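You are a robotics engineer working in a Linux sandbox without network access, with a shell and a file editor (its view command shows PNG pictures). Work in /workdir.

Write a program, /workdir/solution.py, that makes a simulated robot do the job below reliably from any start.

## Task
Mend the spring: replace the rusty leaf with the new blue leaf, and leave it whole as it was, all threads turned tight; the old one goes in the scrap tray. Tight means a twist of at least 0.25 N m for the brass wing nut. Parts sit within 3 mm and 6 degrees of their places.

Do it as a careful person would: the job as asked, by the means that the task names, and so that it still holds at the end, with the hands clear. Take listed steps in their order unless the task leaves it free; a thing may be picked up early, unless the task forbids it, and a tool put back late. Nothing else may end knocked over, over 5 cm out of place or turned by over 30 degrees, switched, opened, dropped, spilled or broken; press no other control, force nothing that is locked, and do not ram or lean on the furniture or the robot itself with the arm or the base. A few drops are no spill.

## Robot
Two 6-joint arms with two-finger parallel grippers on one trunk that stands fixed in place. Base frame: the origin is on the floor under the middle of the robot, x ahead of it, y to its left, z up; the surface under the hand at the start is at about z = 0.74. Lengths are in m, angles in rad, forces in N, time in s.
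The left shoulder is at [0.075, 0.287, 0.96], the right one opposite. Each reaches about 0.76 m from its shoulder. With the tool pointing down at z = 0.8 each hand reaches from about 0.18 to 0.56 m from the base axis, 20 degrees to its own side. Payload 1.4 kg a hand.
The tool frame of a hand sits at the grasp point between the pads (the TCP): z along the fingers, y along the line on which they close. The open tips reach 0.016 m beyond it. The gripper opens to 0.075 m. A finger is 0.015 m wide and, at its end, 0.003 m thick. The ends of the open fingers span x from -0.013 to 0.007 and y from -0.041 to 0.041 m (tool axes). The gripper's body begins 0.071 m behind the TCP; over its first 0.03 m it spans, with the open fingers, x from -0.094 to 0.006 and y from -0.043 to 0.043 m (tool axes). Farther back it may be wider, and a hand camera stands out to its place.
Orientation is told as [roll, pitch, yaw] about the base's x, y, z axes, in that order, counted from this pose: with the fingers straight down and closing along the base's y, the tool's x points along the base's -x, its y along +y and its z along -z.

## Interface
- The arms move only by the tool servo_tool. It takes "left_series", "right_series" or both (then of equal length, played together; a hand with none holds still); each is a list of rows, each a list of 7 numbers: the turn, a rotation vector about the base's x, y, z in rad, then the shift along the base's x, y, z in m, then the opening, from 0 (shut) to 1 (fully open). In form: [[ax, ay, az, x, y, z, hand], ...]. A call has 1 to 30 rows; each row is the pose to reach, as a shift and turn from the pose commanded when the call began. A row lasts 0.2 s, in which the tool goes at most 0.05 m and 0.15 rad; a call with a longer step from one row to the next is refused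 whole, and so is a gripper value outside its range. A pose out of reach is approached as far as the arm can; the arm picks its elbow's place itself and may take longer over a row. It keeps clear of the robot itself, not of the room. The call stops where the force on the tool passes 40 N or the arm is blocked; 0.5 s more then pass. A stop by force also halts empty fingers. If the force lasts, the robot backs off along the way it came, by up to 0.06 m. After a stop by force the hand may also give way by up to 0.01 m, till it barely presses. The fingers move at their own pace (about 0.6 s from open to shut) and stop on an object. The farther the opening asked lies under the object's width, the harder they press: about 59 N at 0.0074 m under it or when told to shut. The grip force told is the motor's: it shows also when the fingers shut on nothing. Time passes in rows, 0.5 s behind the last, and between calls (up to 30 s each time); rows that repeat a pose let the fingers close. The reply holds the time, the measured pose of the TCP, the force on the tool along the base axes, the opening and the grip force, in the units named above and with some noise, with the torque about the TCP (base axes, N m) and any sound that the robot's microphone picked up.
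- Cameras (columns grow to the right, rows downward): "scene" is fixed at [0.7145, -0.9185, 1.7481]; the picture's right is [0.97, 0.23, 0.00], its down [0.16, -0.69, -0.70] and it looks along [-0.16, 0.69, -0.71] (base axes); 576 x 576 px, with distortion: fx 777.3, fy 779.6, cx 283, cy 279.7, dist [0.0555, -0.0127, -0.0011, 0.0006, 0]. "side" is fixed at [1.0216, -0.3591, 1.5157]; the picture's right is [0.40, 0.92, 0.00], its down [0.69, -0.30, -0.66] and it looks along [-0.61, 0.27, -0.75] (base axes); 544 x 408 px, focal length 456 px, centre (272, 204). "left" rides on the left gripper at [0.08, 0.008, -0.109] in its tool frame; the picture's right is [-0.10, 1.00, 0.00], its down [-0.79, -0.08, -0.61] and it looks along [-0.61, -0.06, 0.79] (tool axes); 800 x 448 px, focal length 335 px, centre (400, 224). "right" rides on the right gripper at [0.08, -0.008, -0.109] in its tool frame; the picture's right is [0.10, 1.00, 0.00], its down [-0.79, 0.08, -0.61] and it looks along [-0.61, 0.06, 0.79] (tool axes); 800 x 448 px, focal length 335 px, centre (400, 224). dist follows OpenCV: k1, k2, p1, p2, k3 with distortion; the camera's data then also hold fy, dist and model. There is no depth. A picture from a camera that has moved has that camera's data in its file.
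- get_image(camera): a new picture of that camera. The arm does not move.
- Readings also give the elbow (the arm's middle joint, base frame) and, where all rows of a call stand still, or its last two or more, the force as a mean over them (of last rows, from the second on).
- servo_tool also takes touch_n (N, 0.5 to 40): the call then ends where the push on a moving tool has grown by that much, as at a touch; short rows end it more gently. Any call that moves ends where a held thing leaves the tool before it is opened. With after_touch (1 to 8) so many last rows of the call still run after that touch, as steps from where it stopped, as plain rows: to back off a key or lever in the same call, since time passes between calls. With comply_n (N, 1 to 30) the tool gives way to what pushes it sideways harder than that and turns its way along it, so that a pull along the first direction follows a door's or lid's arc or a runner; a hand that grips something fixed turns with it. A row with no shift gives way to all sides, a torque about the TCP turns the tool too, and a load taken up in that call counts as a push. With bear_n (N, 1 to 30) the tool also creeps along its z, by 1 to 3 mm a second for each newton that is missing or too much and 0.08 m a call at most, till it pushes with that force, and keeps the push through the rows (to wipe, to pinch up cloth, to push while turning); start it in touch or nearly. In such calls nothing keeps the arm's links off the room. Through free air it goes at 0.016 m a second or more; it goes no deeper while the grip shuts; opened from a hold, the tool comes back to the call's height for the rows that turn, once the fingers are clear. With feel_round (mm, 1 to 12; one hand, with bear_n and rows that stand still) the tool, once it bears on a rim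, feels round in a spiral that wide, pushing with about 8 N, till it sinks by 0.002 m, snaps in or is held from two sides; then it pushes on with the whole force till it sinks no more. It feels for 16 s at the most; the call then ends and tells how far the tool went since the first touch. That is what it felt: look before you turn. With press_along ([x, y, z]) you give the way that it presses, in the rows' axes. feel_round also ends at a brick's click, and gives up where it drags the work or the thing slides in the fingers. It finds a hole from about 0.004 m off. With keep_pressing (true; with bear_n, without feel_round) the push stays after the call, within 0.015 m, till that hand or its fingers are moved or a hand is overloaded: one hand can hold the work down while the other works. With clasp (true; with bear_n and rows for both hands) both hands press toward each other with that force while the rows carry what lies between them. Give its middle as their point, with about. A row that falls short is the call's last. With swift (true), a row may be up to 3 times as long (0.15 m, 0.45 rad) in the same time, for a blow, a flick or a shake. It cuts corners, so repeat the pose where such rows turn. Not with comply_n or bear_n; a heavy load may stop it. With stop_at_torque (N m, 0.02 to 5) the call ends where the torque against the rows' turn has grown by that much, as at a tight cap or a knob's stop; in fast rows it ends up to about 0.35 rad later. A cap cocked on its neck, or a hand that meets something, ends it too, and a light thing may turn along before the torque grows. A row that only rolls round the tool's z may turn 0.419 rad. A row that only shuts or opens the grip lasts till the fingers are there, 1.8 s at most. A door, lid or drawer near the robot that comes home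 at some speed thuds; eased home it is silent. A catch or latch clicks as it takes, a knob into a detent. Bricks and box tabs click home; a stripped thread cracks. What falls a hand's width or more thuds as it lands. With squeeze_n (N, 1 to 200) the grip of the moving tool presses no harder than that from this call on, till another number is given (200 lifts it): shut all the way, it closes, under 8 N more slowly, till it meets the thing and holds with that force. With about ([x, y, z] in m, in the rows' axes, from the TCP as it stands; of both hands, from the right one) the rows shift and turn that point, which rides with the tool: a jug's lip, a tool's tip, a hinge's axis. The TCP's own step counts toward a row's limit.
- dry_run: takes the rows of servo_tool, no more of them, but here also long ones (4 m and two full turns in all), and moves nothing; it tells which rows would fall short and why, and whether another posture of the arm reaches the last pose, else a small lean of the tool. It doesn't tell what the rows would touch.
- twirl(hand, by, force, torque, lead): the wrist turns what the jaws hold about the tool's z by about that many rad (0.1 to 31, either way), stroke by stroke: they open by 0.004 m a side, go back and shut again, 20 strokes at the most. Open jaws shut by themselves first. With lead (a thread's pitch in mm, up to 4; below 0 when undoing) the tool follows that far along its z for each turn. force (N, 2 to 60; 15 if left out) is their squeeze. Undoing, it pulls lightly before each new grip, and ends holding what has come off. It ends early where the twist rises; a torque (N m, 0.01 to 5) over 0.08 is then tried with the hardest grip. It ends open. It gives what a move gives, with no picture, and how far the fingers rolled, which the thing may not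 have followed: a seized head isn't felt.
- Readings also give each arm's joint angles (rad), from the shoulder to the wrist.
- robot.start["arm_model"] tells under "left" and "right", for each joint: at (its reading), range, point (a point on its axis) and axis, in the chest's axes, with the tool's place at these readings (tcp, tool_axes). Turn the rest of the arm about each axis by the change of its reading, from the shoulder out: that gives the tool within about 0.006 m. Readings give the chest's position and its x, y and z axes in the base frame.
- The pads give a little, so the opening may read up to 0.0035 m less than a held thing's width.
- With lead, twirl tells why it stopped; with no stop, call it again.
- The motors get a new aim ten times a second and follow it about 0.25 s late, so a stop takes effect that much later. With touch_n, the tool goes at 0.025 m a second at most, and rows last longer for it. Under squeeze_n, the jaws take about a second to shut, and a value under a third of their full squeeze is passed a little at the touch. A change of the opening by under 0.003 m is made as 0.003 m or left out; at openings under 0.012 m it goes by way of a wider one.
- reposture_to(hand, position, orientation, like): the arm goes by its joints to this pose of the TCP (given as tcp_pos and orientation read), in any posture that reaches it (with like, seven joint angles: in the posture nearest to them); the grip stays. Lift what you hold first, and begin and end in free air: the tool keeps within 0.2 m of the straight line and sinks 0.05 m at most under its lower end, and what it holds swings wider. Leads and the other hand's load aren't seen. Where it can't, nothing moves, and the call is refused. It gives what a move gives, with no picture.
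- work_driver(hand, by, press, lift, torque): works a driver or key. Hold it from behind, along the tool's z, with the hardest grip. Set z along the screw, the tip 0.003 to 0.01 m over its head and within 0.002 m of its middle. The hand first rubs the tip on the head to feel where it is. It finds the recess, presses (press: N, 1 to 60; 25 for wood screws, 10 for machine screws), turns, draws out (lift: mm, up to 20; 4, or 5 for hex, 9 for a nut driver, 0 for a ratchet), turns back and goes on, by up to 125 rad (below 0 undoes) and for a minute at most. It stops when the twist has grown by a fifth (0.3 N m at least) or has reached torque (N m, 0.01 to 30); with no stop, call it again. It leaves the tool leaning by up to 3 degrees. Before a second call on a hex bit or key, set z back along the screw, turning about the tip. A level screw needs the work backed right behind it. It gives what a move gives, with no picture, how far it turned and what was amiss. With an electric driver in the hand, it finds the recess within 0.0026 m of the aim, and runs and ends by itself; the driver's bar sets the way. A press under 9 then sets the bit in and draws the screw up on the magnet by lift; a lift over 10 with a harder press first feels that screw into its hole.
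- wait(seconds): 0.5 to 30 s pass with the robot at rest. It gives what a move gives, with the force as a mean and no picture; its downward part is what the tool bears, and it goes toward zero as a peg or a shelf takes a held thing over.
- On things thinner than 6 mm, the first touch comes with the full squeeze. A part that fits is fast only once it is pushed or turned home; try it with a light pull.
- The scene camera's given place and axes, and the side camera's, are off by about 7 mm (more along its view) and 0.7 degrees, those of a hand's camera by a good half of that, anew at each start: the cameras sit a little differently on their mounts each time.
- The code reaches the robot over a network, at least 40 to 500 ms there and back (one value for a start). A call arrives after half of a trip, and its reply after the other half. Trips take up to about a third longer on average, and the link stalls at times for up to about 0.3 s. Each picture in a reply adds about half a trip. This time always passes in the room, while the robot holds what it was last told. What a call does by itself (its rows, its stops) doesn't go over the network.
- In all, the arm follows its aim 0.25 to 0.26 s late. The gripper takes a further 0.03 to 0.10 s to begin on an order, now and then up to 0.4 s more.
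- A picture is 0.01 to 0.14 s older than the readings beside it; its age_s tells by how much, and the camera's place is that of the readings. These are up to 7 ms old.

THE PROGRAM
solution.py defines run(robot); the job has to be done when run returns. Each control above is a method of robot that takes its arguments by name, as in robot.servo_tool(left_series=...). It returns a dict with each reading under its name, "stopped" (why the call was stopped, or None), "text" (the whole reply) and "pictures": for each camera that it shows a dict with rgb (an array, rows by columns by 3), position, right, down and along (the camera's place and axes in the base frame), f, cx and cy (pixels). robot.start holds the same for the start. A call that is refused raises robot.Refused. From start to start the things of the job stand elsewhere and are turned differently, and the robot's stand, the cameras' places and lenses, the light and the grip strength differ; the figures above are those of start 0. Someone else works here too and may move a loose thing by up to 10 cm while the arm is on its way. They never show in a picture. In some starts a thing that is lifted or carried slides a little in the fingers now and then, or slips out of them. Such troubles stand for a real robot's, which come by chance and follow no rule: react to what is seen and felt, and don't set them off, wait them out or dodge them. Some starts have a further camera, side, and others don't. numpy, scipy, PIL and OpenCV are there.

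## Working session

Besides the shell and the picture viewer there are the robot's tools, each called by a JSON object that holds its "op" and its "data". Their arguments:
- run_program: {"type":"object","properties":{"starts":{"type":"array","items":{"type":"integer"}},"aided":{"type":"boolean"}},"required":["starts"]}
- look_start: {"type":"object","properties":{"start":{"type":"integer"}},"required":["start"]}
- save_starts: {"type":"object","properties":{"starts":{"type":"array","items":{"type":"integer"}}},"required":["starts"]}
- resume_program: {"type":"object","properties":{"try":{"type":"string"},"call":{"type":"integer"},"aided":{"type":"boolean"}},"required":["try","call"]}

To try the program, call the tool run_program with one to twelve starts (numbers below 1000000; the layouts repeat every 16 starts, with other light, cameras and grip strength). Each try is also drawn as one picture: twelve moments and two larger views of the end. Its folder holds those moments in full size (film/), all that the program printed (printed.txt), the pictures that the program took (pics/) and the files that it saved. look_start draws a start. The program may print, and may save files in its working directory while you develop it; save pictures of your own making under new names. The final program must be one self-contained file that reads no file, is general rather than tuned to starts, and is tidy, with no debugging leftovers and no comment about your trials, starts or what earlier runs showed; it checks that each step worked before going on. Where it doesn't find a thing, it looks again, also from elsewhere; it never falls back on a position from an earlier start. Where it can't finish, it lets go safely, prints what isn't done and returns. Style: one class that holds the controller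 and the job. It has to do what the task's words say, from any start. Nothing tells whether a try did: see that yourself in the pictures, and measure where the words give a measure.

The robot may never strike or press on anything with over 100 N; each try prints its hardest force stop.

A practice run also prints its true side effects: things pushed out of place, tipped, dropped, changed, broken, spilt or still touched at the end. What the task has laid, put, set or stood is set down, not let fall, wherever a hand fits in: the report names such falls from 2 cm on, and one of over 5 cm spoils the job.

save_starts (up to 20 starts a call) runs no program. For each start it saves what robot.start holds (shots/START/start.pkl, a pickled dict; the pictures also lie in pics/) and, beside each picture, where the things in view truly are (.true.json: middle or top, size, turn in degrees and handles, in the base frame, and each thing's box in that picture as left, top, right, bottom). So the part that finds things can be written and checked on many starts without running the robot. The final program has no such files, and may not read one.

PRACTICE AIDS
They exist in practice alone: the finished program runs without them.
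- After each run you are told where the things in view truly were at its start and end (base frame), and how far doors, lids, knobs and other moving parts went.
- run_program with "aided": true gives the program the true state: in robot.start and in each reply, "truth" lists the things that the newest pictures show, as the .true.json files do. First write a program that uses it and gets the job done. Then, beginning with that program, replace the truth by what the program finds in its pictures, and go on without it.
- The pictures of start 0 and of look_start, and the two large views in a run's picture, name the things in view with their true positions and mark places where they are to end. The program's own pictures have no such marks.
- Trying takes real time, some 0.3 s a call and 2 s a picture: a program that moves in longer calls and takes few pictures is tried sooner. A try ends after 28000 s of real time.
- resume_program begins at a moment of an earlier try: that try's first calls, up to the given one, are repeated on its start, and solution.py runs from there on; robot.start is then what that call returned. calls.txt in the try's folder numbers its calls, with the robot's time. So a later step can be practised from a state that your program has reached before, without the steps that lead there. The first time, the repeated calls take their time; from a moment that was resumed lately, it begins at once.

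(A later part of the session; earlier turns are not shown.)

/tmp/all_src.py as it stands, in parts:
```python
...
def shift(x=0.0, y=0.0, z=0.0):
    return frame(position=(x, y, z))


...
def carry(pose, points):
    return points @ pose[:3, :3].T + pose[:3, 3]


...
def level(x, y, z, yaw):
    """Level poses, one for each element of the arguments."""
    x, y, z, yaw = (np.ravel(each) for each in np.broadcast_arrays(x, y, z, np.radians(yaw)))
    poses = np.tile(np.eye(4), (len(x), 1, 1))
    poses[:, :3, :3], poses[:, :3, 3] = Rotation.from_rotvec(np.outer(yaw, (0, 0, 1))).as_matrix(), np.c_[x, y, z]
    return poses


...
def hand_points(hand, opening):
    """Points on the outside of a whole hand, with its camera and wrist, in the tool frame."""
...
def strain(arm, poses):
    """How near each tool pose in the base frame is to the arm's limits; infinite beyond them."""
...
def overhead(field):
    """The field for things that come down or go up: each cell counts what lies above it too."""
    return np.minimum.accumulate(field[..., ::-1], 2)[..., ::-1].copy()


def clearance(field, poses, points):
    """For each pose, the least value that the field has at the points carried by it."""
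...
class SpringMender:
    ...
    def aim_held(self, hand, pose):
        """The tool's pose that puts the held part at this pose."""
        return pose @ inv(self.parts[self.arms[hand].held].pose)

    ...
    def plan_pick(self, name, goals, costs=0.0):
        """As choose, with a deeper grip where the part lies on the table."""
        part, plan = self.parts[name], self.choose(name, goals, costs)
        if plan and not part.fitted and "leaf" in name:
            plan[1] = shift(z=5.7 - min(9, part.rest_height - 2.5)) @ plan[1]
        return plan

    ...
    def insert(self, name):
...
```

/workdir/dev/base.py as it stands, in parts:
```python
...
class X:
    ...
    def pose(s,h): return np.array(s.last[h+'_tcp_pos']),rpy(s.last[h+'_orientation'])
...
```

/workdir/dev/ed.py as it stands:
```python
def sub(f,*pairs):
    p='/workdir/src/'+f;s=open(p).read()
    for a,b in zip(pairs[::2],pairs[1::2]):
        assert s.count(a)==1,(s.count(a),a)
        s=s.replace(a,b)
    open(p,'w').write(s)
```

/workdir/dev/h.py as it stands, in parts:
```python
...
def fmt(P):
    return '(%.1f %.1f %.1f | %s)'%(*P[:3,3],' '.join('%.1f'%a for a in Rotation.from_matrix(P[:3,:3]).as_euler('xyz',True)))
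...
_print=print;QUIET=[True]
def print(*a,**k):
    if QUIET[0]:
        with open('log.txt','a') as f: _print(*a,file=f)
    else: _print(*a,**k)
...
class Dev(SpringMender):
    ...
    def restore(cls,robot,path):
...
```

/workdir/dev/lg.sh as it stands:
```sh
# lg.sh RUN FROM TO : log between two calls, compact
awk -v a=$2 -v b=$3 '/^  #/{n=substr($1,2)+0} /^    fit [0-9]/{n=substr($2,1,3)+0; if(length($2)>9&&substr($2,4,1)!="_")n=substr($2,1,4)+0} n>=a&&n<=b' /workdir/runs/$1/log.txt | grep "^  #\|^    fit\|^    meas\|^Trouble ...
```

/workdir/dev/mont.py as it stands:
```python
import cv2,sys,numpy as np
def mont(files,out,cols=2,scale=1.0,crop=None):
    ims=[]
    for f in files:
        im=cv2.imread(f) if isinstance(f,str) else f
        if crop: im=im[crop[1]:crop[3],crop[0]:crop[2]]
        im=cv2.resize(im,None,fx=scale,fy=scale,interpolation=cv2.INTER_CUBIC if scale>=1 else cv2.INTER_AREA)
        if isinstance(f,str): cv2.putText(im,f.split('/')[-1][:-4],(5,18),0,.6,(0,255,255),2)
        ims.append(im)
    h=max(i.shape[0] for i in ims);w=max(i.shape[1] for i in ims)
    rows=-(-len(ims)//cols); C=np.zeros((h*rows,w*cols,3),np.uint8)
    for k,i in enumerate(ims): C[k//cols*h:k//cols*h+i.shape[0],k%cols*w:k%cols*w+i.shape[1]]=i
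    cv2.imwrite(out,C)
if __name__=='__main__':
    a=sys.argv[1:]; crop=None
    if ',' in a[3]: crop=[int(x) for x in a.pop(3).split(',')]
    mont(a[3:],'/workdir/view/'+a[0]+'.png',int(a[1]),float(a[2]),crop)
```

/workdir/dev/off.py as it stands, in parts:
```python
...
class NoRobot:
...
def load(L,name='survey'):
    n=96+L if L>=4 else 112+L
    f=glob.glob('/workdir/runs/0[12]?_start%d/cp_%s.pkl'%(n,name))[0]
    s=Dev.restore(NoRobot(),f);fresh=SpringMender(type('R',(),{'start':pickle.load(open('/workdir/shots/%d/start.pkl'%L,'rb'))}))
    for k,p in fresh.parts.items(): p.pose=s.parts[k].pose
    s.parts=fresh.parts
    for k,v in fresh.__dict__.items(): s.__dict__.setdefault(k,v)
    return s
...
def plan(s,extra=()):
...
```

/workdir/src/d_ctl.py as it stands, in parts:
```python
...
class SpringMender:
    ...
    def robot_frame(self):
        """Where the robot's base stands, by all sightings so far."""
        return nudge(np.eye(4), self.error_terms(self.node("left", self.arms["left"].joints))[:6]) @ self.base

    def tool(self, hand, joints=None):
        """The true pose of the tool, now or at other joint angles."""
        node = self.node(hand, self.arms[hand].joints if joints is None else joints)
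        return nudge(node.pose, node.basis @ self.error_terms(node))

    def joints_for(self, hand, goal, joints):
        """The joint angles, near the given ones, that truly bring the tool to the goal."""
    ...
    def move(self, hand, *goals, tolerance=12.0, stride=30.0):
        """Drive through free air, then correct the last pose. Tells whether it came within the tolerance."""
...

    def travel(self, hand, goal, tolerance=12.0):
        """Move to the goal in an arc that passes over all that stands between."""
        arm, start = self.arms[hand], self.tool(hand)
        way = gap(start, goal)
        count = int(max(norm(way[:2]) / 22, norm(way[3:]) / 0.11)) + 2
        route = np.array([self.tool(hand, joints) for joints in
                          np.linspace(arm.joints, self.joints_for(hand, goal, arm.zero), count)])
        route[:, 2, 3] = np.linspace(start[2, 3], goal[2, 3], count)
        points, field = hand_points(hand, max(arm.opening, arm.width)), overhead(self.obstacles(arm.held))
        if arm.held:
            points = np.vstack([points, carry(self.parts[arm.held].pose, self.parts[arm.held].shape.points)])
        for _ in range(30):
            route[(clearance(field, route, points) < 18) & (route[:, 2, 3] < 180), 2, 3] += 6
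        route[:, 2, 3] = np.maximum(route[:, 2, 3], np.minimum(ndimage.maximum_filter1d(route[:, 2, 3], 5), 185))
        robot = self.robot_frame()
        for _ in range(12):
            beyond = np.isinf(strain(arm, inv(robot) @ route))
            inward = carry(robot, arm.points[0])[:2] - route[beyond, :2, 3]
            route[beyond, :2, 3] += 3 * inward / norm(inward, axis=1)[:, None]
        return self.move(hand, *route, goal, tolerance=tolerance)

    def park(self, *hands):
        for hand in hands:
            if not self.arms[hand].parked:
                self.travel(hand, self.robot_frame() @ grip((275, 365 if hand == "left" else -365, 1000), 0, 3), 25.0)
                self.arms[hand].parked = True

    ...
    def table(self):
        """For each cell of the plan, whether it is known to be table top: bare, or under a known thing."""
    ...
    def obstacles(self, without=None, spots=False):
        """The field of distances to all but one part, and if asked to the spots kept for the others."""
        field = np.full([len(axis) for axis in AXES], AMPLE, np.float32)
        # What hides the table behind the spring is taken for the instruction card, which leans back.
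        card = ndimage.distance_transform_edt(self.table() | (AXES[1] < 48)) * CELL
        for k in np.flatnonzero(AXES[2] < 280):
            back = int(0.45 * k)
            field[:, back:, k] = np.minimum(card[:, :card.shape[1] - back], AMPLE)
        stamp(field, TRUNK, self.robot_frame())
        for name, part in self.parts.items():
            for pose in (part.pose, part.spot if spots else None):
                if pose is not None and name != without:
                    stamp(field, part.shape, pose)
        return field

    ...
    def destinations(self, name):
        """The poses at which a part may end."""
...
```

View /workdir/view/a.png

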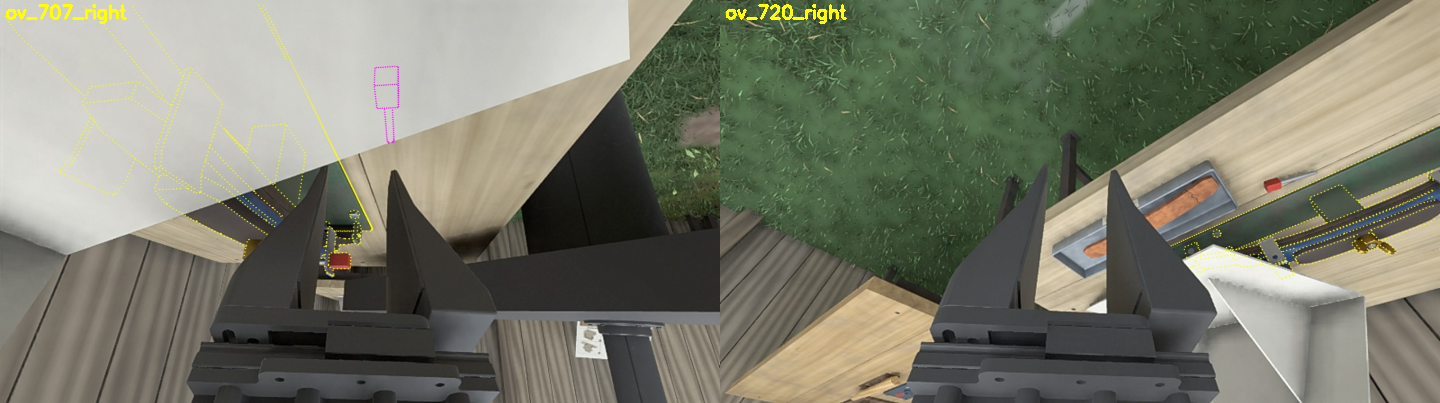

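```bash
cd /workdir; ls runs/032_start214/film | head -20; ls runs/032_start214/pics | grep -v "left\|right" | head; python3 dev/mont.py a 3 0.9 runs/032_start214/pics/000_scene.png $(ls runs/032_start214/pics/*scene.png | tail -1) $(ls runs/032_start214/pics/*side.png | tail -1)
```

```text
00_0s.png
01_76s.png
02_133s.png
03_225s.png
04_314s.png
05_515s.png
06_695s.png
07_1005s.png
08_1179s.png
09_1453s.png
10_1678s.png
11_1880s.png
000_scene.json
000_scene.png
000_side.json
000_side.png
014_scene.json
014_scene.png
017_side.json
017_side.png
303_scene.json
303_scene.png
```

View /workdir/view/a.png

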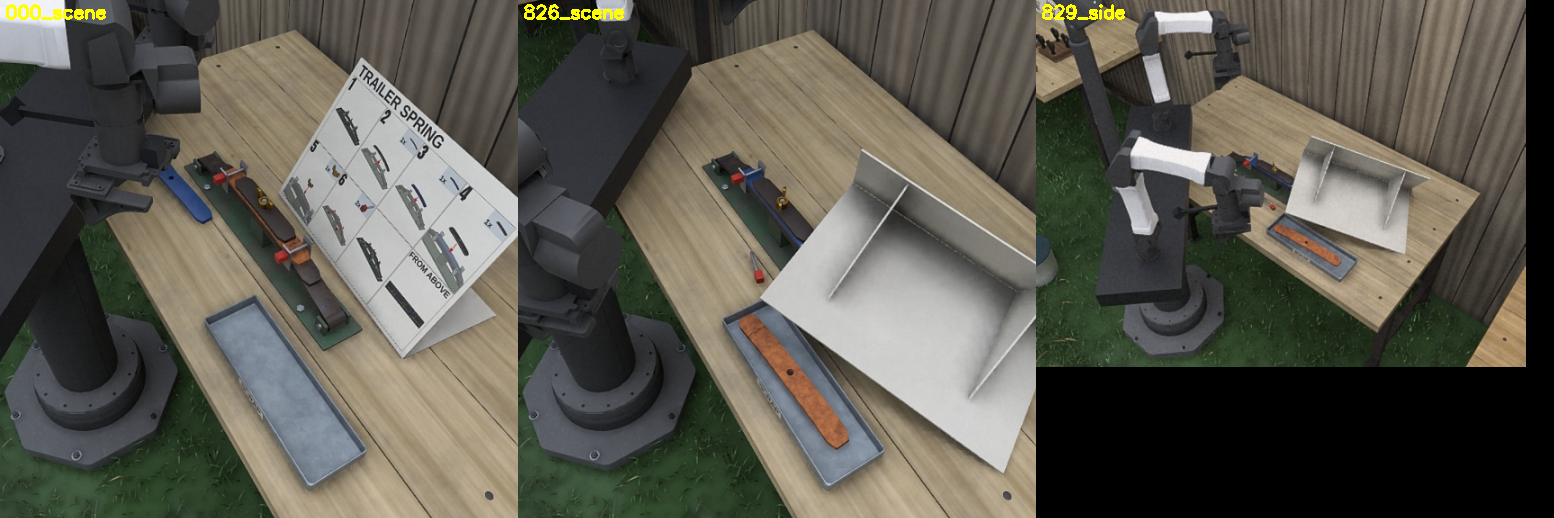

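```bash
cd /workdir; python3 dev/mont.py a 4 0.6 runs/032_start214/film/0[4-9]*.png runs/032_start214/film/10*.png runs/032_start214/pics/303_scene.png; cat > dev/jl.py <<'EOF'
import pickle,sys,numpy as np
np.set_printoptions(precision=2,suppress=True,linewidth=200)
log=pickle.load(open('/workdir/runs/%s/log.pkl'%sys.argv[1],'rb'))[0] if 0 else None
sys.path.insert(0,'/workdir/dev')
from h import *
from h import _print
log=pickle.load(open('/workdir/runs/%s/log.pkl'%sys.argv[1],'rb'))[0]
for n,name,k,r in log:
    if int(sys.argv[2])<=n<=int(sys.argv[3]) and name!='get_image':
        h='left' if 'left_series' in k else 'right'
        extra=[l for l in r['text'].split('\n') if not l.startswith(('left_','right_','chest','time'))]
        _print(n,'t%.0f'%r['time'],h,len(k.get(h+'_series',[])),np.array(r[h+'_joint angles']),np.array(r[h+'_tcp_pos']),' | '.join(extra)[:300])
EOF
python3 dev/jl.py 032_start214 333 339; python3 dev/jl.py 032_start208 649 656; grep -c . runs/032_start214/log.txt; grep "sound\|thud" -i runs/032_start214/calls.txt | head
```

```text
333 t813 left 9 [ 0.11  0.46  0.    2.2  -0.21  1.82  0.29] [0.48 0.28 0.8 ] left joints allow a turn about the tool's z of: [2.443, -1.745]
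334 t819 left 21 [ 0.58  0.35  0.    1.92  0.1   1.68 -0.2 ] [0.47 0.07 0.89] left joints allow a turn about the tool's z of: [1.92, -2.094]
335 t820 left 5 [ 0.59  0.35  0.    1.93  0.1   1.7  -0.19] [0.47 0.06 0.89] left joints allow a turn about the tool's z of: [1.92, -2.094]
336 t822 left 5 [ 0.6   0.35  0.    1.93  0.09  1.72 -0.19] [0.47 0.06 0.89] left joints allow a turn about the tool's z of: [1.92, -2.094]
337 t824 right 0 [-0.26 -0.08  0.    1.8   1.31  1.55 -0.25] [ 0.28 -0.37  1.  ] 
338 t826 left 5 [ 0.62  0.33  0.    1.91  0.14  1.76 -0.17] [0.46 0.06 0.9 ] left joints allow a turn about the tool's z of: [1.92, -2.269]
339 t833 left 11 [ 0.74  0.47  0.    2.16 -0.2   1.38 -0.24] [ 0.37 -0.01  0.8 ] left joints allow a turn about the tool's z of: [1.745, -2.269]
649 t1366 right 5 [0.89 0.62 0.   1.51 0.45 1.61 0.12] [0.38 0.09 0.87] right joints allow a turn about the tool's z of: [1.92, -2.269]
650 t1370 right 16 [0.96 1.19 0.   0.35 1.54 1.76 1.49] [0.35 0.13 0.88] right joints allow a turn about the tool's z of: [0.524, 0.0]
651 t1372 right 4 [0.96 1.18 0.   0.39 1.52 1.76 1.5 ] [0.35 0.13 0.88] right joints allow a turn about the tool's z of: [0.524, 0.0]
652 t1373 right 4 [0.96 1.18 0.   0.35 1.55 1.76 1.49] [0.35 0.13 0.88] right joints allow a turn about the tool's z of: [0.524, 0.0]
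653 t1375 right 0 [0.96 1.18 0.   0.35 1.55 1.76 1.49] [0.35 0.13 0.88] 
654 t1377 right 5 [0.96 1.13 0.   0.33 1.52 1.76 1.49] [0.35 0.14 0.92] right joints allow a turn about the tool's z of: [0.524, 0.0]
655 t1378 right 4 [0.96 1.11 0.   0.3  1.52 1.76 1.5 ] [0.36 0.15 0.94] right joints allow a turn about the tool's z of: [0.524, 0.0]
656 t1380 right 4 [0.96 1.16 0.   0.31 1.52 1.76 1.49] [0.35 0.15 0.91] right joints allow a turn about the tool's z of: [0.524, 0.0]
1134
```

View /workdir/view/a.png

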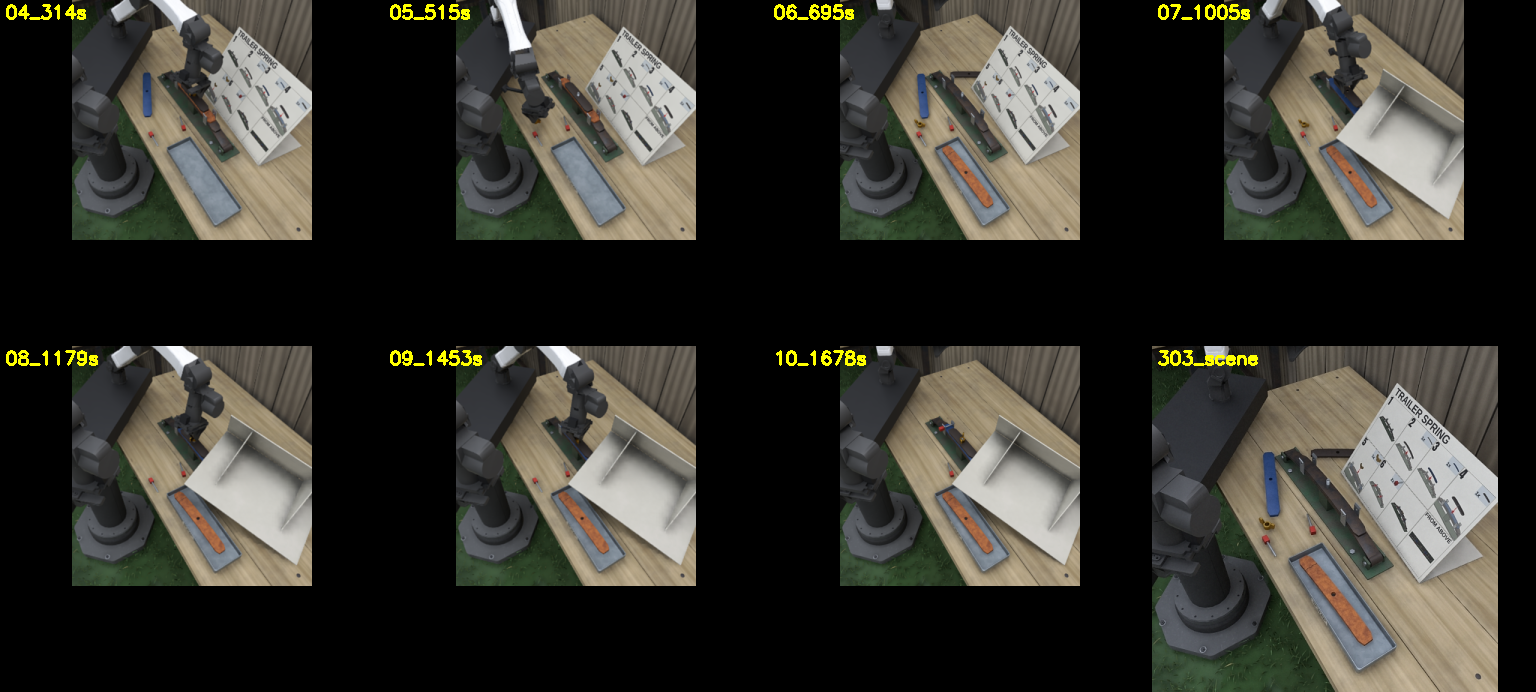

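```bash
cd /workdir; sh dev/lg.sh 032_start208 304 322 | grep -v "^#3[12][0-9] l"; cat dev/off.py; sh dev/lg.sh 032_start214 195 200 | grep meas;  sh dev/lg.sh 032_start214 317 326 | grep "meas"
```

```text
#304 l -> (-167 -98 49) off [0.7 0.3 0.7] F [0 0 2] w 52.9 
fit 305 stand n 604 s0.86 a0.79 [-0.2 0.7 0.2 | 0.19 0.09 0.15]
fit 305 blue leaf n 302 s0.96 a0.97 [-0.2 -0.3 -0.1 | 0.01 -0.48 -0.10]
meas blue leaf True (-166.9 -98.7 17.3 | 0.0 -0.5 -5.7) 
#306 l -> (-167 -99 25) off [-1.3 -0.4 -0.2] F [-0 -1 2] w 52.9 
#307 open left 0 -> 35.0 f 59
#308 l -> (-171 -100 59) off [1.2 -0.0 -0.0] F [ 1 -0 -8] w 35.0 
#309 l -> (-2 -45 136) off [2.8 1.3 2.8] F [ 0 0 -3] w 35.0 
fit 310 stand n 225 s0.85 a0.79 [1.2 1.5 -3.8 | 0.36 -0.40 -0.14]
fit 310 blue leaf n 287 s0.94 a0.91 [-0.4 0.0 0.5 | -0.14 -0.16 -0.20]
meas blue leaf True (1.9 -44.8 135.1 | -0.4 -0.6 -0.3) in hand (-0.1 0.0 6.4 | 179.8 -9.6 -179.8)
fit 312 stand n 106 s0.96 a0.93 [-0.2 -1.4 2.6 | 0.01 0.41 0.17]
fit 312 blue leaf n 288 s0.94 a0.93 [0.1 -0.1 0.1 | -0.16 -0.26 -0.15]
meas blue leaf True (1.3 0.1 120.0 | -0.1 -0.6 0.3) in hand (-0.5 -0.1 7.0 | 179.8 -9.5 -179.8)
from h import *
QUIET[0]=False
class NoRobot:
    start={}
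def load(L,name='survey'):
    n=96+L if L>=4 else 112+L
    f=glob.glob('/workdir/runs/0[12]?_start%d/cp_%s.pkl'%(n,name))[0]
    s=Dev.restore(NoRobot(),f);fresh=SpringMender(type('R',(),{'start':pickle.load(open('/workdir/shots/%d/start.pkl'%L,'rb'))}))
    for k,p in fresh.parts.items(): p.pose=s.parts[k].pose
    s.parts=fresh.parts
    for k,v in fresh.__dict__.items(): s.__dict__.setdefault(k,v)
    return s
def px(p): return np.c_[(p[:,0]+520)*.5,(380-p[:,1])*.5]
def plan(s,extra=()):
    t=s.table();f=s.obstacles()
    im=np.zeros(t.shape+(3,),np.uint8)+60;im[t]=(170,200,220);im[f[:,:,25]<1]=(120,120,120)
    im=cv2.resize(im.transpose(1,0,2)[::-1],None,fx=2,fy=2,interpolation=cv2.INTER_NEAREST)[70:70+370].copy()
    col={'stand':(0,120,0),'rusty leaf':(0,80,180),'short leaf':(0,0,0),'blue leaf':(255,60,0),'nut':(0,180,220),'left pin':(0,0,255),'right pin':(0,0,255),'tray':(255,255,255)}
    for n,p in s.parts.items():
        for P,th in((p.pose,-1),(p.spot,1)):
            if P is not None: cv2.drawContours(im,[cv2.convexHull(px(carry(P,p.shape.corners)).astype(np.int32))],0,col[n],th)
    for pts,c in extra: cv2.drawContours(im,[cv2.convexHull(px(pts).astype(np.int32))],0,c,1)
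    return im
def stored(f):
    v,b,name,cov=pickle.load(open(f,'rb'));v=SimpleNamespace(**v);v.maps=material_maps(v.rgb);v.shade=np.sqrt(v.rgb.astype(np.float32)+4)*16;del v.tag
    return v,b,name,cov
meas short leaf True (-169.1 144.1 11.6 | -0.0 -0.6 60.0) 
meas short leaf True (-168.5 144.0 11.2 | 0.0 -0.4 60.1) 
meas short leaf True (-169.9 157.0 10.9 | -0.0 -0.6 59.9) 
meas short leaf True (-170.8 158.3 11.0 | -0.0 -0.3 60.0) 
meas short leaf True (-166.0 168.0 10.8 | 0.0 -0.6 60.1) 
meas short leaf True (-149.5 191.1 11.6 | -0.0 -0.5 59.8) 
```

```bash
cd /workdir; sh dev/lg.sh 032_start214 316 327; python3 dev/mont.py a 2 0.42 runs/032_start214/ov_319_left.jpg runs/032_start214/ov_326_left.jpg runs/032_start214/ov_330_left.jpg runs/032_start208/ov_310_left.jpg || ls runs/032_start214/ov_3[12]*
```

```text
fit 316 stand n 293 s0.83 a0.86 [0.2 0.4 0.1 | -0.24 -0.42 -0.08]
fit 316 blue leaf n 238 s0.98 a0.90 [-0.2 -0.3 -0.7 | 0.42 -0.19 -0.12]
meas blue leaf True (-0.2 -0.3 83.3 | 0.4 -0.2 -0.2) 
=== step 8 put on the short leaf
#317 l -> (-171 140 90) off [0.3 0.9 -0.6] F [-0 -2 2] w 52.9 
fit 318 stand n 177 s0.96 a1.00 [0.1 4.9 0.3 | -0.56 -0.08 0.61]
fit 318 short leaf n 200 s0.93 a0.94 [0.2 -0.6 0.0 | 0.00 -0.39 0.09]
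meas short leaf True (-168.5 144.0 11.2 | 0.0 -0.4 60.1) 
#319 l -> (-171 140 43) off [1.5 0.2 0.7] F [-1 1 1] w 52.9 
fit 320 stand n 123 s0.96 a1.00 [-0.7 3.2 -1.3 | -1.99 0.03 0.49]
fit 320 short leaf n 246 s0.79 a0.46 [10.6 7.7 -0.3 | -0.00 -0.60 -0.12]
meas short leaf True (-169.9 157.0 10.9 | -0.0 -0.6 59.9) 
#321 l -> (-172 153 89) off [1.1 1.4 0.7] F [-2 -3 0] w 52.9 
fit 322 stand n 44 s0.99 a1.00 [0.4 3.4 0.9 | 0.58 -0.08 0.42]
fit 322 short leaf n 200 s0.86 a0.64 [0.7 1.5 -0.2 | -0.00 -0.30 0.08]
meas short leaf True (-170.8 158.3 11.0 | -0.0 -0.3 60.0) 
#323 l -> (-173 154 43) off [0.5 1.1 -0.1] F [-0 0 2] w 52.9 
fit 324 stand n 0 s0.00 a0.00 [0.0 0.0 0.0 | 0.00 0.00 0.00]
fit 324 short leaf n 247 s0.82 a0.52 [10.8 0.7 -0.4 | 0.05 -0.59 0.04]
meas short leaf True (-166.0 168.0 10.8 | 0.0 -0.6 60.1) 
#325 l -> (-169 163 89) off [-0.3 1.4 -1.1] F [3 2 0] w 52.9 
fit 326 stand n 0 s0.00 a0.00 [0.0 0.0 0.0 | 0.00 0.00 0.00]
fit 326 short leaf n 196 s0.93 a0.92 [28.3 -2.8 0.4 | -0.02 -0.49 -0.22]
meas short leaf True (-149.5 191.1 11.6 | -0.0 -0.5 59.8) 
#327 l -> (-154 184 89) off [0.8 -0.7 1.1] F [ 0 -0 1] w 52.9 
runs/032_start214/ov_316_left.jpg
runs/032_start214/ov_318_left.jpg
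runs/032_start214/ov_320_left.jpg
runs/032_start214/ov_322_left.jpg
runs/032_start214/ov_324_left.jpg
runs/032_start214/ov_326_left.jpg
runs/032_start214/ov_328_left.jpg[ WARN:0@0.006] global loadsave.cpp:275 findDecoder imread_('runs/032_start214/ov_319_left.jpg'): can't open/read file: check file path/integrity
Traceback (most recent call last):
  File "/workdir/dev/mont.py", line 17, in <module>
    mont(a[3:],'/workdir/view/'+a[0]+'.png',int(a[1]),float(a[2]),crop)
    ~~~~^^^^^^^^^^^^^^^^^^^^^^^^^^^^^^^^^^^^^^^^^^^^^^^^^^^^^^^^^^^^^^^
  File "/workdir/dev/mont.py", line 7, in mont
    im=cv2.resize(im,None,fx=scale,fy=scale,interpolation=cv2.INTER_CUBIC if scale>=1 else cv2.INTER_AREA)
cv2.error: OpenCV(4.12.0) /io/opencv/modules/imgproc/src/resize.cpp:4208: error: (-215:Assertion failed) !ssize.empty() in function 'resize'
```

View /workdir/view/a.png

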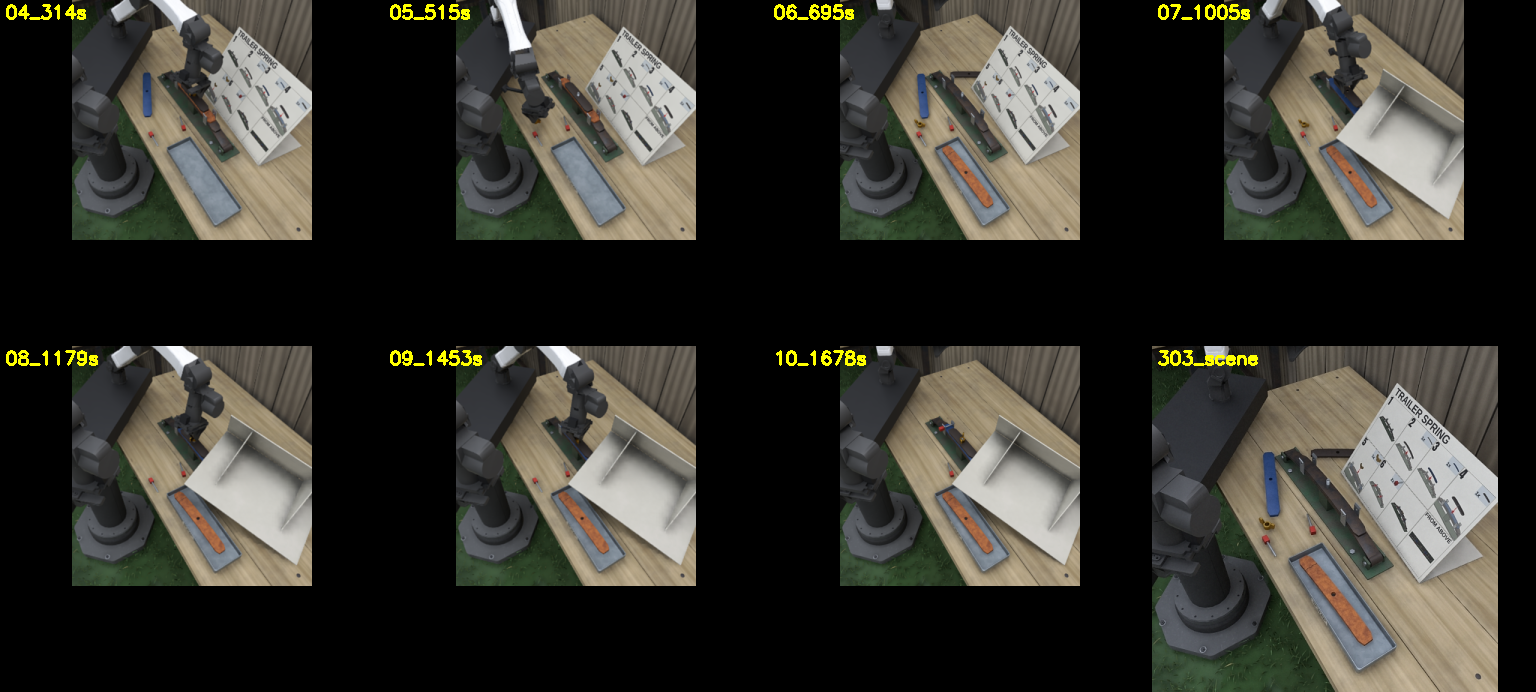

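```bash
cd /workdir; python3 - <<'EOF'
s=open('dev/mont.py').read()
s=s.replace("    ims=[]\n","    import os\n    ims=[]\n    if os.path.exists(out): os.remove(out)\n    files=[f for f in files if not isinstance(f,str) or os.path.exists(f)]\n")
open('dev/mont.py','w').write(s)
EOF
python3 dev/mont.py a 2 0.42 runs/032_start214/ov_318_left.jpg runs/032_start214/ov_320_left.jpg runs/032_start214/ov_330_left.jpg runs/032_start208/ov_310_left.jpg
```

```text
(no output)
```

View /workdir/view/a.png

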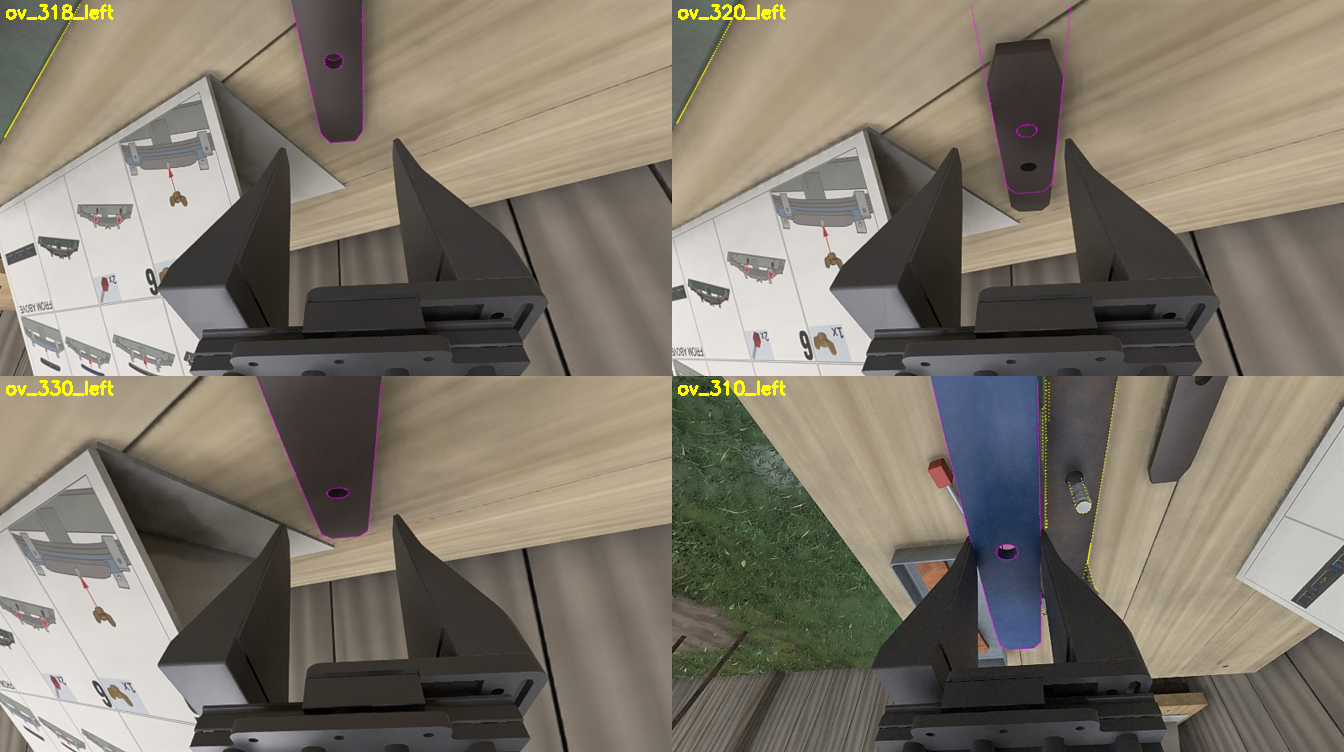

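```bash
cd /workdir; sh dev/lg.sh 032_start208 764 1072 | grep "meas\|Trouble\|open" | cut -c1-110 | head -48; cat runs/032_start2*/log.txt | grep -B1 "meas .* True" | grep "^    fit" | awk '{n=($4=="n")?$3:$3" "$4; for(i=1;i<=NF;i++) if($i=="agree") a=$(i+1); if(a<0.65) print $2,n,a}' | tr '\n' ';'
```

```text
meas left pin True (-108.0 -41.2 82.1 | -0.5 0.8 -0.1) 
#776 open right 0 -> 12.6 f 59
meas left pin True (-108.1 -100.9 83.3 | 0.2 -0.6 -0.4) in hand (12.2 0.1 14.9 | 148.5 0.9 -89.7)
meas left pin True (-105.8 -97.9 91.7 | -2.7 -0.3 0.1) in hand (12.1 0.1 15.0 | 148.3 0.6 -89.8)
meas left pin True (-107.3 -97.3 82.2 | -0.1 -0.2 -0.4) in hand (11.0 0.2 17.1 | 148.6 0.8 -89.9)
meas left pin True (-107.1 -96.2 88.7 | -2.5 -0.2 0.1) in hand (11.0 0.2 17.1 | 148.6 0.7 -90.0)
meas left pin True (-107.3 -100.0 85.3 | 0.1 -0.4 0.1) in hand (10.4 0.2 19.7 | 150.0 0.9 -90.0)
meas left pin True (-107.2 -98.4 89.8 | -2.2 0.2 0.1) in hand (10.4 0.2 19.7 | 150.0 0.5 -89.9)
meas left pin True (-106.0 -98.0 84.8 | -0.7 -1.3 -0.2) in hand (10.4 0.1 19.6 | 150.0 1.1 -90.2)
meas left pin True (-106.5 -85.4 83.7 | -0.7 0.2 0.0) in hand (10.5 0.2 19.7 | 150.3 0.9 -89.9)
meas left pin True (-106.8 -96.4 83.6 | -3.3 -0.0 0.2) in hand (11.1 0.2 17.2 | 148.2 0.9 -90.0)
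meas left pin True (-109.4 -87.2 83.4 | -0.1 0.4 -0.0) in hand (10.8 0.2 17.2 | 148.5 0.6 -89.8)
meas left pin True (-107.8 -95.2 82.6 | -0.9 -0.0 -0.0) in hand (12.1 0.1 15.3 | 148.4 0.7 -89.9)
meas left pin True (-108.4 -83.3 83.5 | -2.9 0.1 0.0) in hand (11.9 0.2 15.3 | 145.8 0.5 -89.9)
#916 open right 31 -> 30.5 f 0
Trouble: something is in the right hand's way
Trouble: something is in the right hand's way
Trouble: something is in the right hand's way
meas left pin True (-107.2 -44.8 81.9 | -0.3 -0.6 0.0) 
#941 open right 0 -> 12.9 f 59
meas left pin True (-107.0 -102.3 81.3 | -0.3 -0.7 0.4) in hand (1.4 0.5 12.5 | 148.1 0.1 -90.6)
meas left pin True (-105.4 -119.4 83.1 | -3.5 -0.3 -0.6) in hand (1.4 0.1 12.5 | 148.2 0.2 -90.1)
meas left pin True (-107.9 -102.3 82.5 | -1.9 0.1 0.0) in hand (1.4 0.2 12.5 | 148.0 0.1 -90.0)
meas left pin True (-104.0 -120.6 83.5 | -3.2 -0.8 -0.3) in hand (1.4 -0.0 12.4 | 148.1 0.4 -90.4)
meas left pin True (-107.4 -103.4 82.2 | -1.7 0.4 -0.3) in hand (1.4 0.2 12.5 | 148.1 0.1 -89.9)
meas left pin True (-105.5 -116.7 84.9 | -3.4 -0.7 -0.1) in hand (1.5 0.2 12.5 | 148.1 0.4 -90.2)
meas left pin True (-107.3 -100.2 83.8 | -0.9 0.1 -0.3) in hand (1.4 0.2 12.5 | 148.2 0.3 -90.0)
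meas left pin True (-103.8 -116.2 84.7 | -3.3 -0.7 0.0) in hand (1.5 0.1 12.5 | 148.1 0.5 -90.3)
meas left pin True (-107.3 -101.1 83.1 | -1.1 0.2 -0.5) in hand (1.4 0.2 12.5 | 148.3 0.5 -90.0)
meas left pin True (-106.3 -119.0 83.8 | -3.7 -0.6 0.2) in hand (1.4 0.0 12.5 | 148.1 0.5 -90.4)
meas left pin True (-106.4 -101.0 82.7 | -1.6 0.1 -0.8) in hand (1.4 0.2 12.5 | 148.0 0.4 -89.9)
meas left pin True (-106.2 -121.0 82.5 | -3.4 -0.7 0.0) in hand (1.4 0.1 12.4 | 148.1 0.4 -90.3)
meas left pin True (-106.7 -102.6 80.9 | -1.8 -0.0 -0.3) in hand (1.4 0.2 12.5 | 148.1 0.4 -90.0)
meas left pin True (-105.4 -117.2 87.2 | -3.3 -0.6 -0.3) in hand (1.5 0.3 12.5 | 148.1 0.6 -90.2)
meas left pin True (-106.9 -101.6 83.0 | -2.0 0.2 -0.1) in hand (1.4 0.2 12.5 | 147.9 0.3 -89.9)
meas left pin True (-105.0 -118.5 84.7 | -3.0 -0.7 -0.0) in hand (1.5 0.1 12.5 | 148.0 0.4 -90.1)
Trouble: the left pin doesn't go in
#1069 open right 31 -> 30.8 f 0
meas left pin True (-92.3 -140.0 6.9 | 0.2 -0.0 28.3) 
003_left tray 0.62;210_left rusty leaf 0.63;203_left tray 0.61;394_left left pin 0.61;515_left left pin 0.63;517_left left pin 0.54;530_left left pin 0.47;320_left short leaf 0.46;322_left short leaf 0.64;324_left short leaf 0.52;
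```

```bash
cd /workdir; sh dev/lg.sh 032_start208 941 958; python3 dev/jl.py 032_start208 944 950 | cut -c1-170; python3 - <<'EOF'
import pickle,numpy as np
s=pickle.load(open('/workdir/shots/0/start.pkl','rb'))
print(np.array(s['arm_model']['right']['range']).round(2).tolist())
EOF
```

```text
#941 open right 0 -> 12.9 f 59
#942 r -> (-107 -116 92) off [1.8 -2.4 1.0] F [ 0 3 -1] w 12.9 
#943 r -> (-108 -111 95) off [-1.3 -3.9 1.9] F [1 1 1] w 12.9 
#944 r -> (-108 -102 95) off [0.3 -4.0 0.9] F [-1 -3 0] w 12.9 
#945 r -> (-108 -102 95) off [1.9 -4.2 -0.1] F [-1 1 -0] w 12.9 
#946 r -> (-108 -102 95) off [0.9 -6.6 -2.0] F [-1 3 -1] w 12.9 
fit 947_right stand n 1421 s0.88 a0.67 [-0.9 -0.5 -0.1 | 0.09 0.00 0.10]
fit 947_right left pin n 58 s0.90 a0.72 [-0.5 -0.1 -0.9 | 1.72 -0.42 0.42]
meas left pin True (-107.0 -102.3 81.3 | -0.3 -0.7 0.4) in hand (1.4 0.5 12.5 | 148.1 0.1 -90.6)
#948 r -> (-107 -104 96) off [-0.2 -2.3 1.9] F [-0 -3 0] w 12.9 
#949 r -> (-107 -102 96) off [0.3 -4.4 1.0] F [0 0 0] w 12.9 
#950 r -> (-107 -102 96) off [1.0 -5.5 -1.0] F [-1 5 -2] w 12.9 
#951 r -> (-107 -104 96) off [0.3 -6.2 -2.9] F [-0 1 -2] w 12.9 
#952 r -> (-107 -109 96) off [0.4 -3.8 -1.1] F [ 0 4 -1] w 12.9 
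#953 r -> (-108 -111 96) off [1.8 -4.4 0.3] F [-0 0 -1] w 12.9 
#954 r -> (-107 -114 96) off [0.7 -4.7 -0.3] F [-0 4 -1] w 12.9 
#955 r -> (-107 -118 96) off [0.5 -6.3 -1.1] F [ 1 -1 -2] w 12.9 
fit 956_right stand n 1328 s0.88 a0.68 [-0.4 0.0 -0.1 | -0.00 -0.02 0.03]
fit 956_right left pin n 59 s0.90 a0.81 [-0.1 -0.2 -0.9 | 1.75 -0.26 -0.03]
meas left pin True (-105.4 -119.4 83.1 | -3.5 -0.3 -0.6) in hand (1.4 0.1 12.5 | 148.2 0.2 -90.1)
#957 r -> (-108 -101 96) off [-0.4 -4.1 0.1] F [ 1 -3 0] w 12.9 
#958 r -> (-108 -101 96) off [0.2 -3.8 0.7] F [-0 2 -1] w 12.9 
944 t1845 right 4 [0.92 0.46 0.   1.9  0.28 1.62 0.12] [0.32 0.04 0.83] right joints allow a turn about the tool's z of: [1.92, -2.269]
945 t1846 right 4 [0.91 0.46 0.   1.91 0.27 1.62 0.12] [0.32 0.04 0.83] right joints allow a turn about the tool's z of: [1.92, -2.269]
946 t1848 right 4 [0.92 0.46 0.   1.92 0.26 1.62 0.12] [0.32 0.04 0.83] right joints allow a turn about the tool's z of: [1.92, -2.269]
948 t1851 right 4 [0.91 0.47 0.   1.87 0.33 1.61 0.13] [0.32 0.04 0.83] right joints allow a turn about the tool's z of: [1.92, -2.269]
949 t1853 right 4 [0.91 0.47 0.   1.87 0.32 1.61 0.13] [0.32 0.04 0.83] right joints allow a turn about the tool's z of: [1.92, -2.269]
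950 t1854 right 4 [0.91 0.47 0.   1.89 0.31 1.61 0.13] [0.32 0.04 0.83] right joints allow a turn about the tool's z of: [1.92, -2.269]
[[-2.58, 3.02], [-1.54, 2.06], [0.0, 0.0], [0.03, 3.05], [-1.54, 1.54], [0.03, 3.11], [-2.06, 2.06]]
```

```bash
cd /workdir; cat > /tmp/e.py <<'EOF'
import sys,re; sys.path.insert(0,'/workdir/dev')
from ed import sub
s=open('/workdir/src/d_ctl.py').read()
a=s.index('    def travel(');b=s.index('    def park(')
s=s[:a]+'''    def route(self, hand, goal):
        """Tool poses on the way to the goal, in an arc over the work and round what stands higher."""
        arm, start, robot = self.arms[hand], self.tool(hand), self.robot_frame()
        way = gap(start, goal)
        count = int(max(norm(way[:2]) / 22, norm(way[3:]) / 0.11)) + 2
        direct = np.array([self.tool(hand, joints) for joints in
                           np.linspace(arm.joints, self.joints_for(hand, goal, arm.zero), count)])
        direct[:, 2, 3], share = np.linspace((start[2, 3], 0), (goal[2, 3], 1), count).T
        points, field = hand_points(hand, max(arm.opening, arm.width)), overhead(self.obstacles(arm.held))
        if arm.held:
            points = np.vstack([points, carry(self.parts[arm.held].pose, self.parts[arm.held].shape.points)])
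        routes = []
        for bulge, angle in [(0, 0), *product((35, 70, 110), np.arange(8) * np.pi / 4)]:
            route = direct.copy()
            route[:, :2, 3] += np.outer(np.minimum(2 - np.abs(4 * share - 2), 1), (np.cos(angle), np.sin(angle))) * bulge
            heights, low = route[:, 2, 3], np.ones(count, bool)
            while low.any():
                low[low] = (clearance(field, route[low], points) < 18) & (heights[low] < 180)
                heights[low] += 6
            heights[:] = np.maximum(heights, np.minimum(ndimage.maximum_filter1d(heights, 5), 185))
            for _ in range(12):
                beyond = np.isinf(strain(arm, inv(robot) @ route))
                inward = carry(robot, arm.points[0])[:2] - route[beyond, :2, 3]
                route[beyond, :2, 3] += 3 * inward / norm(inward, axis=1)[:, None]
            crowded = (np.maximum(18 - clearance(field, route, points), 0) ** 2).sum()
            routes.append((crowded + bulge / 2 + 100 * beyond.sum(), route))
            if crowded < 15:
                break
        return min(routes, key=lambda each: each[0])[1]

    def travel(self, hand, goal, tolerance=12.0):
        return self.move(hand, *self.route(hand, goal), goal, tolerance=tolerance)

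'''+s[b:]
open('/workdir/src/d_ctl.py','w').write(s)
sub('d_ctl.py','''        card = ndimage.distance_transform_edt(self.table() | (AXES[1] < 48)) * CELL
''','''        free = self.table() | (AXES[1] < 48)
        card = (ndimage.distance_transform_edt(free) - ndimage.distance_transform_edt(~free)) * CELL
''')
EOF
python3 /tmp/e.py; cat > /tmp/a.py <<'EOF'
import sys; sys.path.insert(0,'/workdir/dev')
from off import *
import time
s=Dev.restore(NoRobot(),'/workdir/runs/032_start214/cp_8.pkl');name='short leaf';p=s.parts[name]
ims=[plan(s)]
p.pose=level(-151,189,11.2,60)[0]
hand,pinched,goal=s.plan_pick(name,s.destinations(name));arm=s.arms[hand];print(hand,fmt(pinched),fmt(goal))
arm.joints=s.joints_for(hand,shift(z=35)@p.pose@pinched,arm.zero);arm.held=name;p.pose=inv(pinched);arm.width=35;arm.opening=0
t=time.time();g=s.aim_held(hand,shift(y=-45,z=37)@goal);r=s.route(hand,g);print(time.time()-t)
pts=np.vstack([hand_points(hand,35),carry(p.pose,p.shape.points)])
print(r[:,:3,3].round().tolist(),clearance(overhead(s.obstacles(name)),r,pts).round())
ex=[(carry(q@p.pose,p.shape.corners),(0,0,255)) for q in r]+[(carry(q,hand_points(hand,35)),(255,0,255)) for q in r[::4]]
p.pose=None;arm.held=None
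cv2.imwrite('/workdir/view/a.png',np.hstack(ims+[plan(s,ex)]))
EOF
python3 /tmp/a.py
```

```text
left (-8.2 0.0 7.4 | 180.0 40.0 180.0) (0.0 0.0 92.0 | 0.0 0.0 0.0)
0.19532990455627441
[[-155.0, 182.0, 185.0], [-172.0, 169.0, 185.0], [-191.0, 156.0, 185.0], [-209.0, 141.0, 85.0], [-204.0, 126.0, 128.0], [-190.0, 110.0, 128.0], [-178.0, 92.0, 128.0], [-166.0, 75.0, 135.0], [-156.0, 56.0, 135.0], [-146.0, 37.0, 148.0], [-129.0, 17.0, 148.0], [-88.0, -3.0, 148.0], [-47.0, -24.0, 148.0], [-8.0, -45.0, 148.0]] [11. 22. 24. 24. 24. 22. 19. 24. 23. 24. 24. 22. 23. 24.]
```

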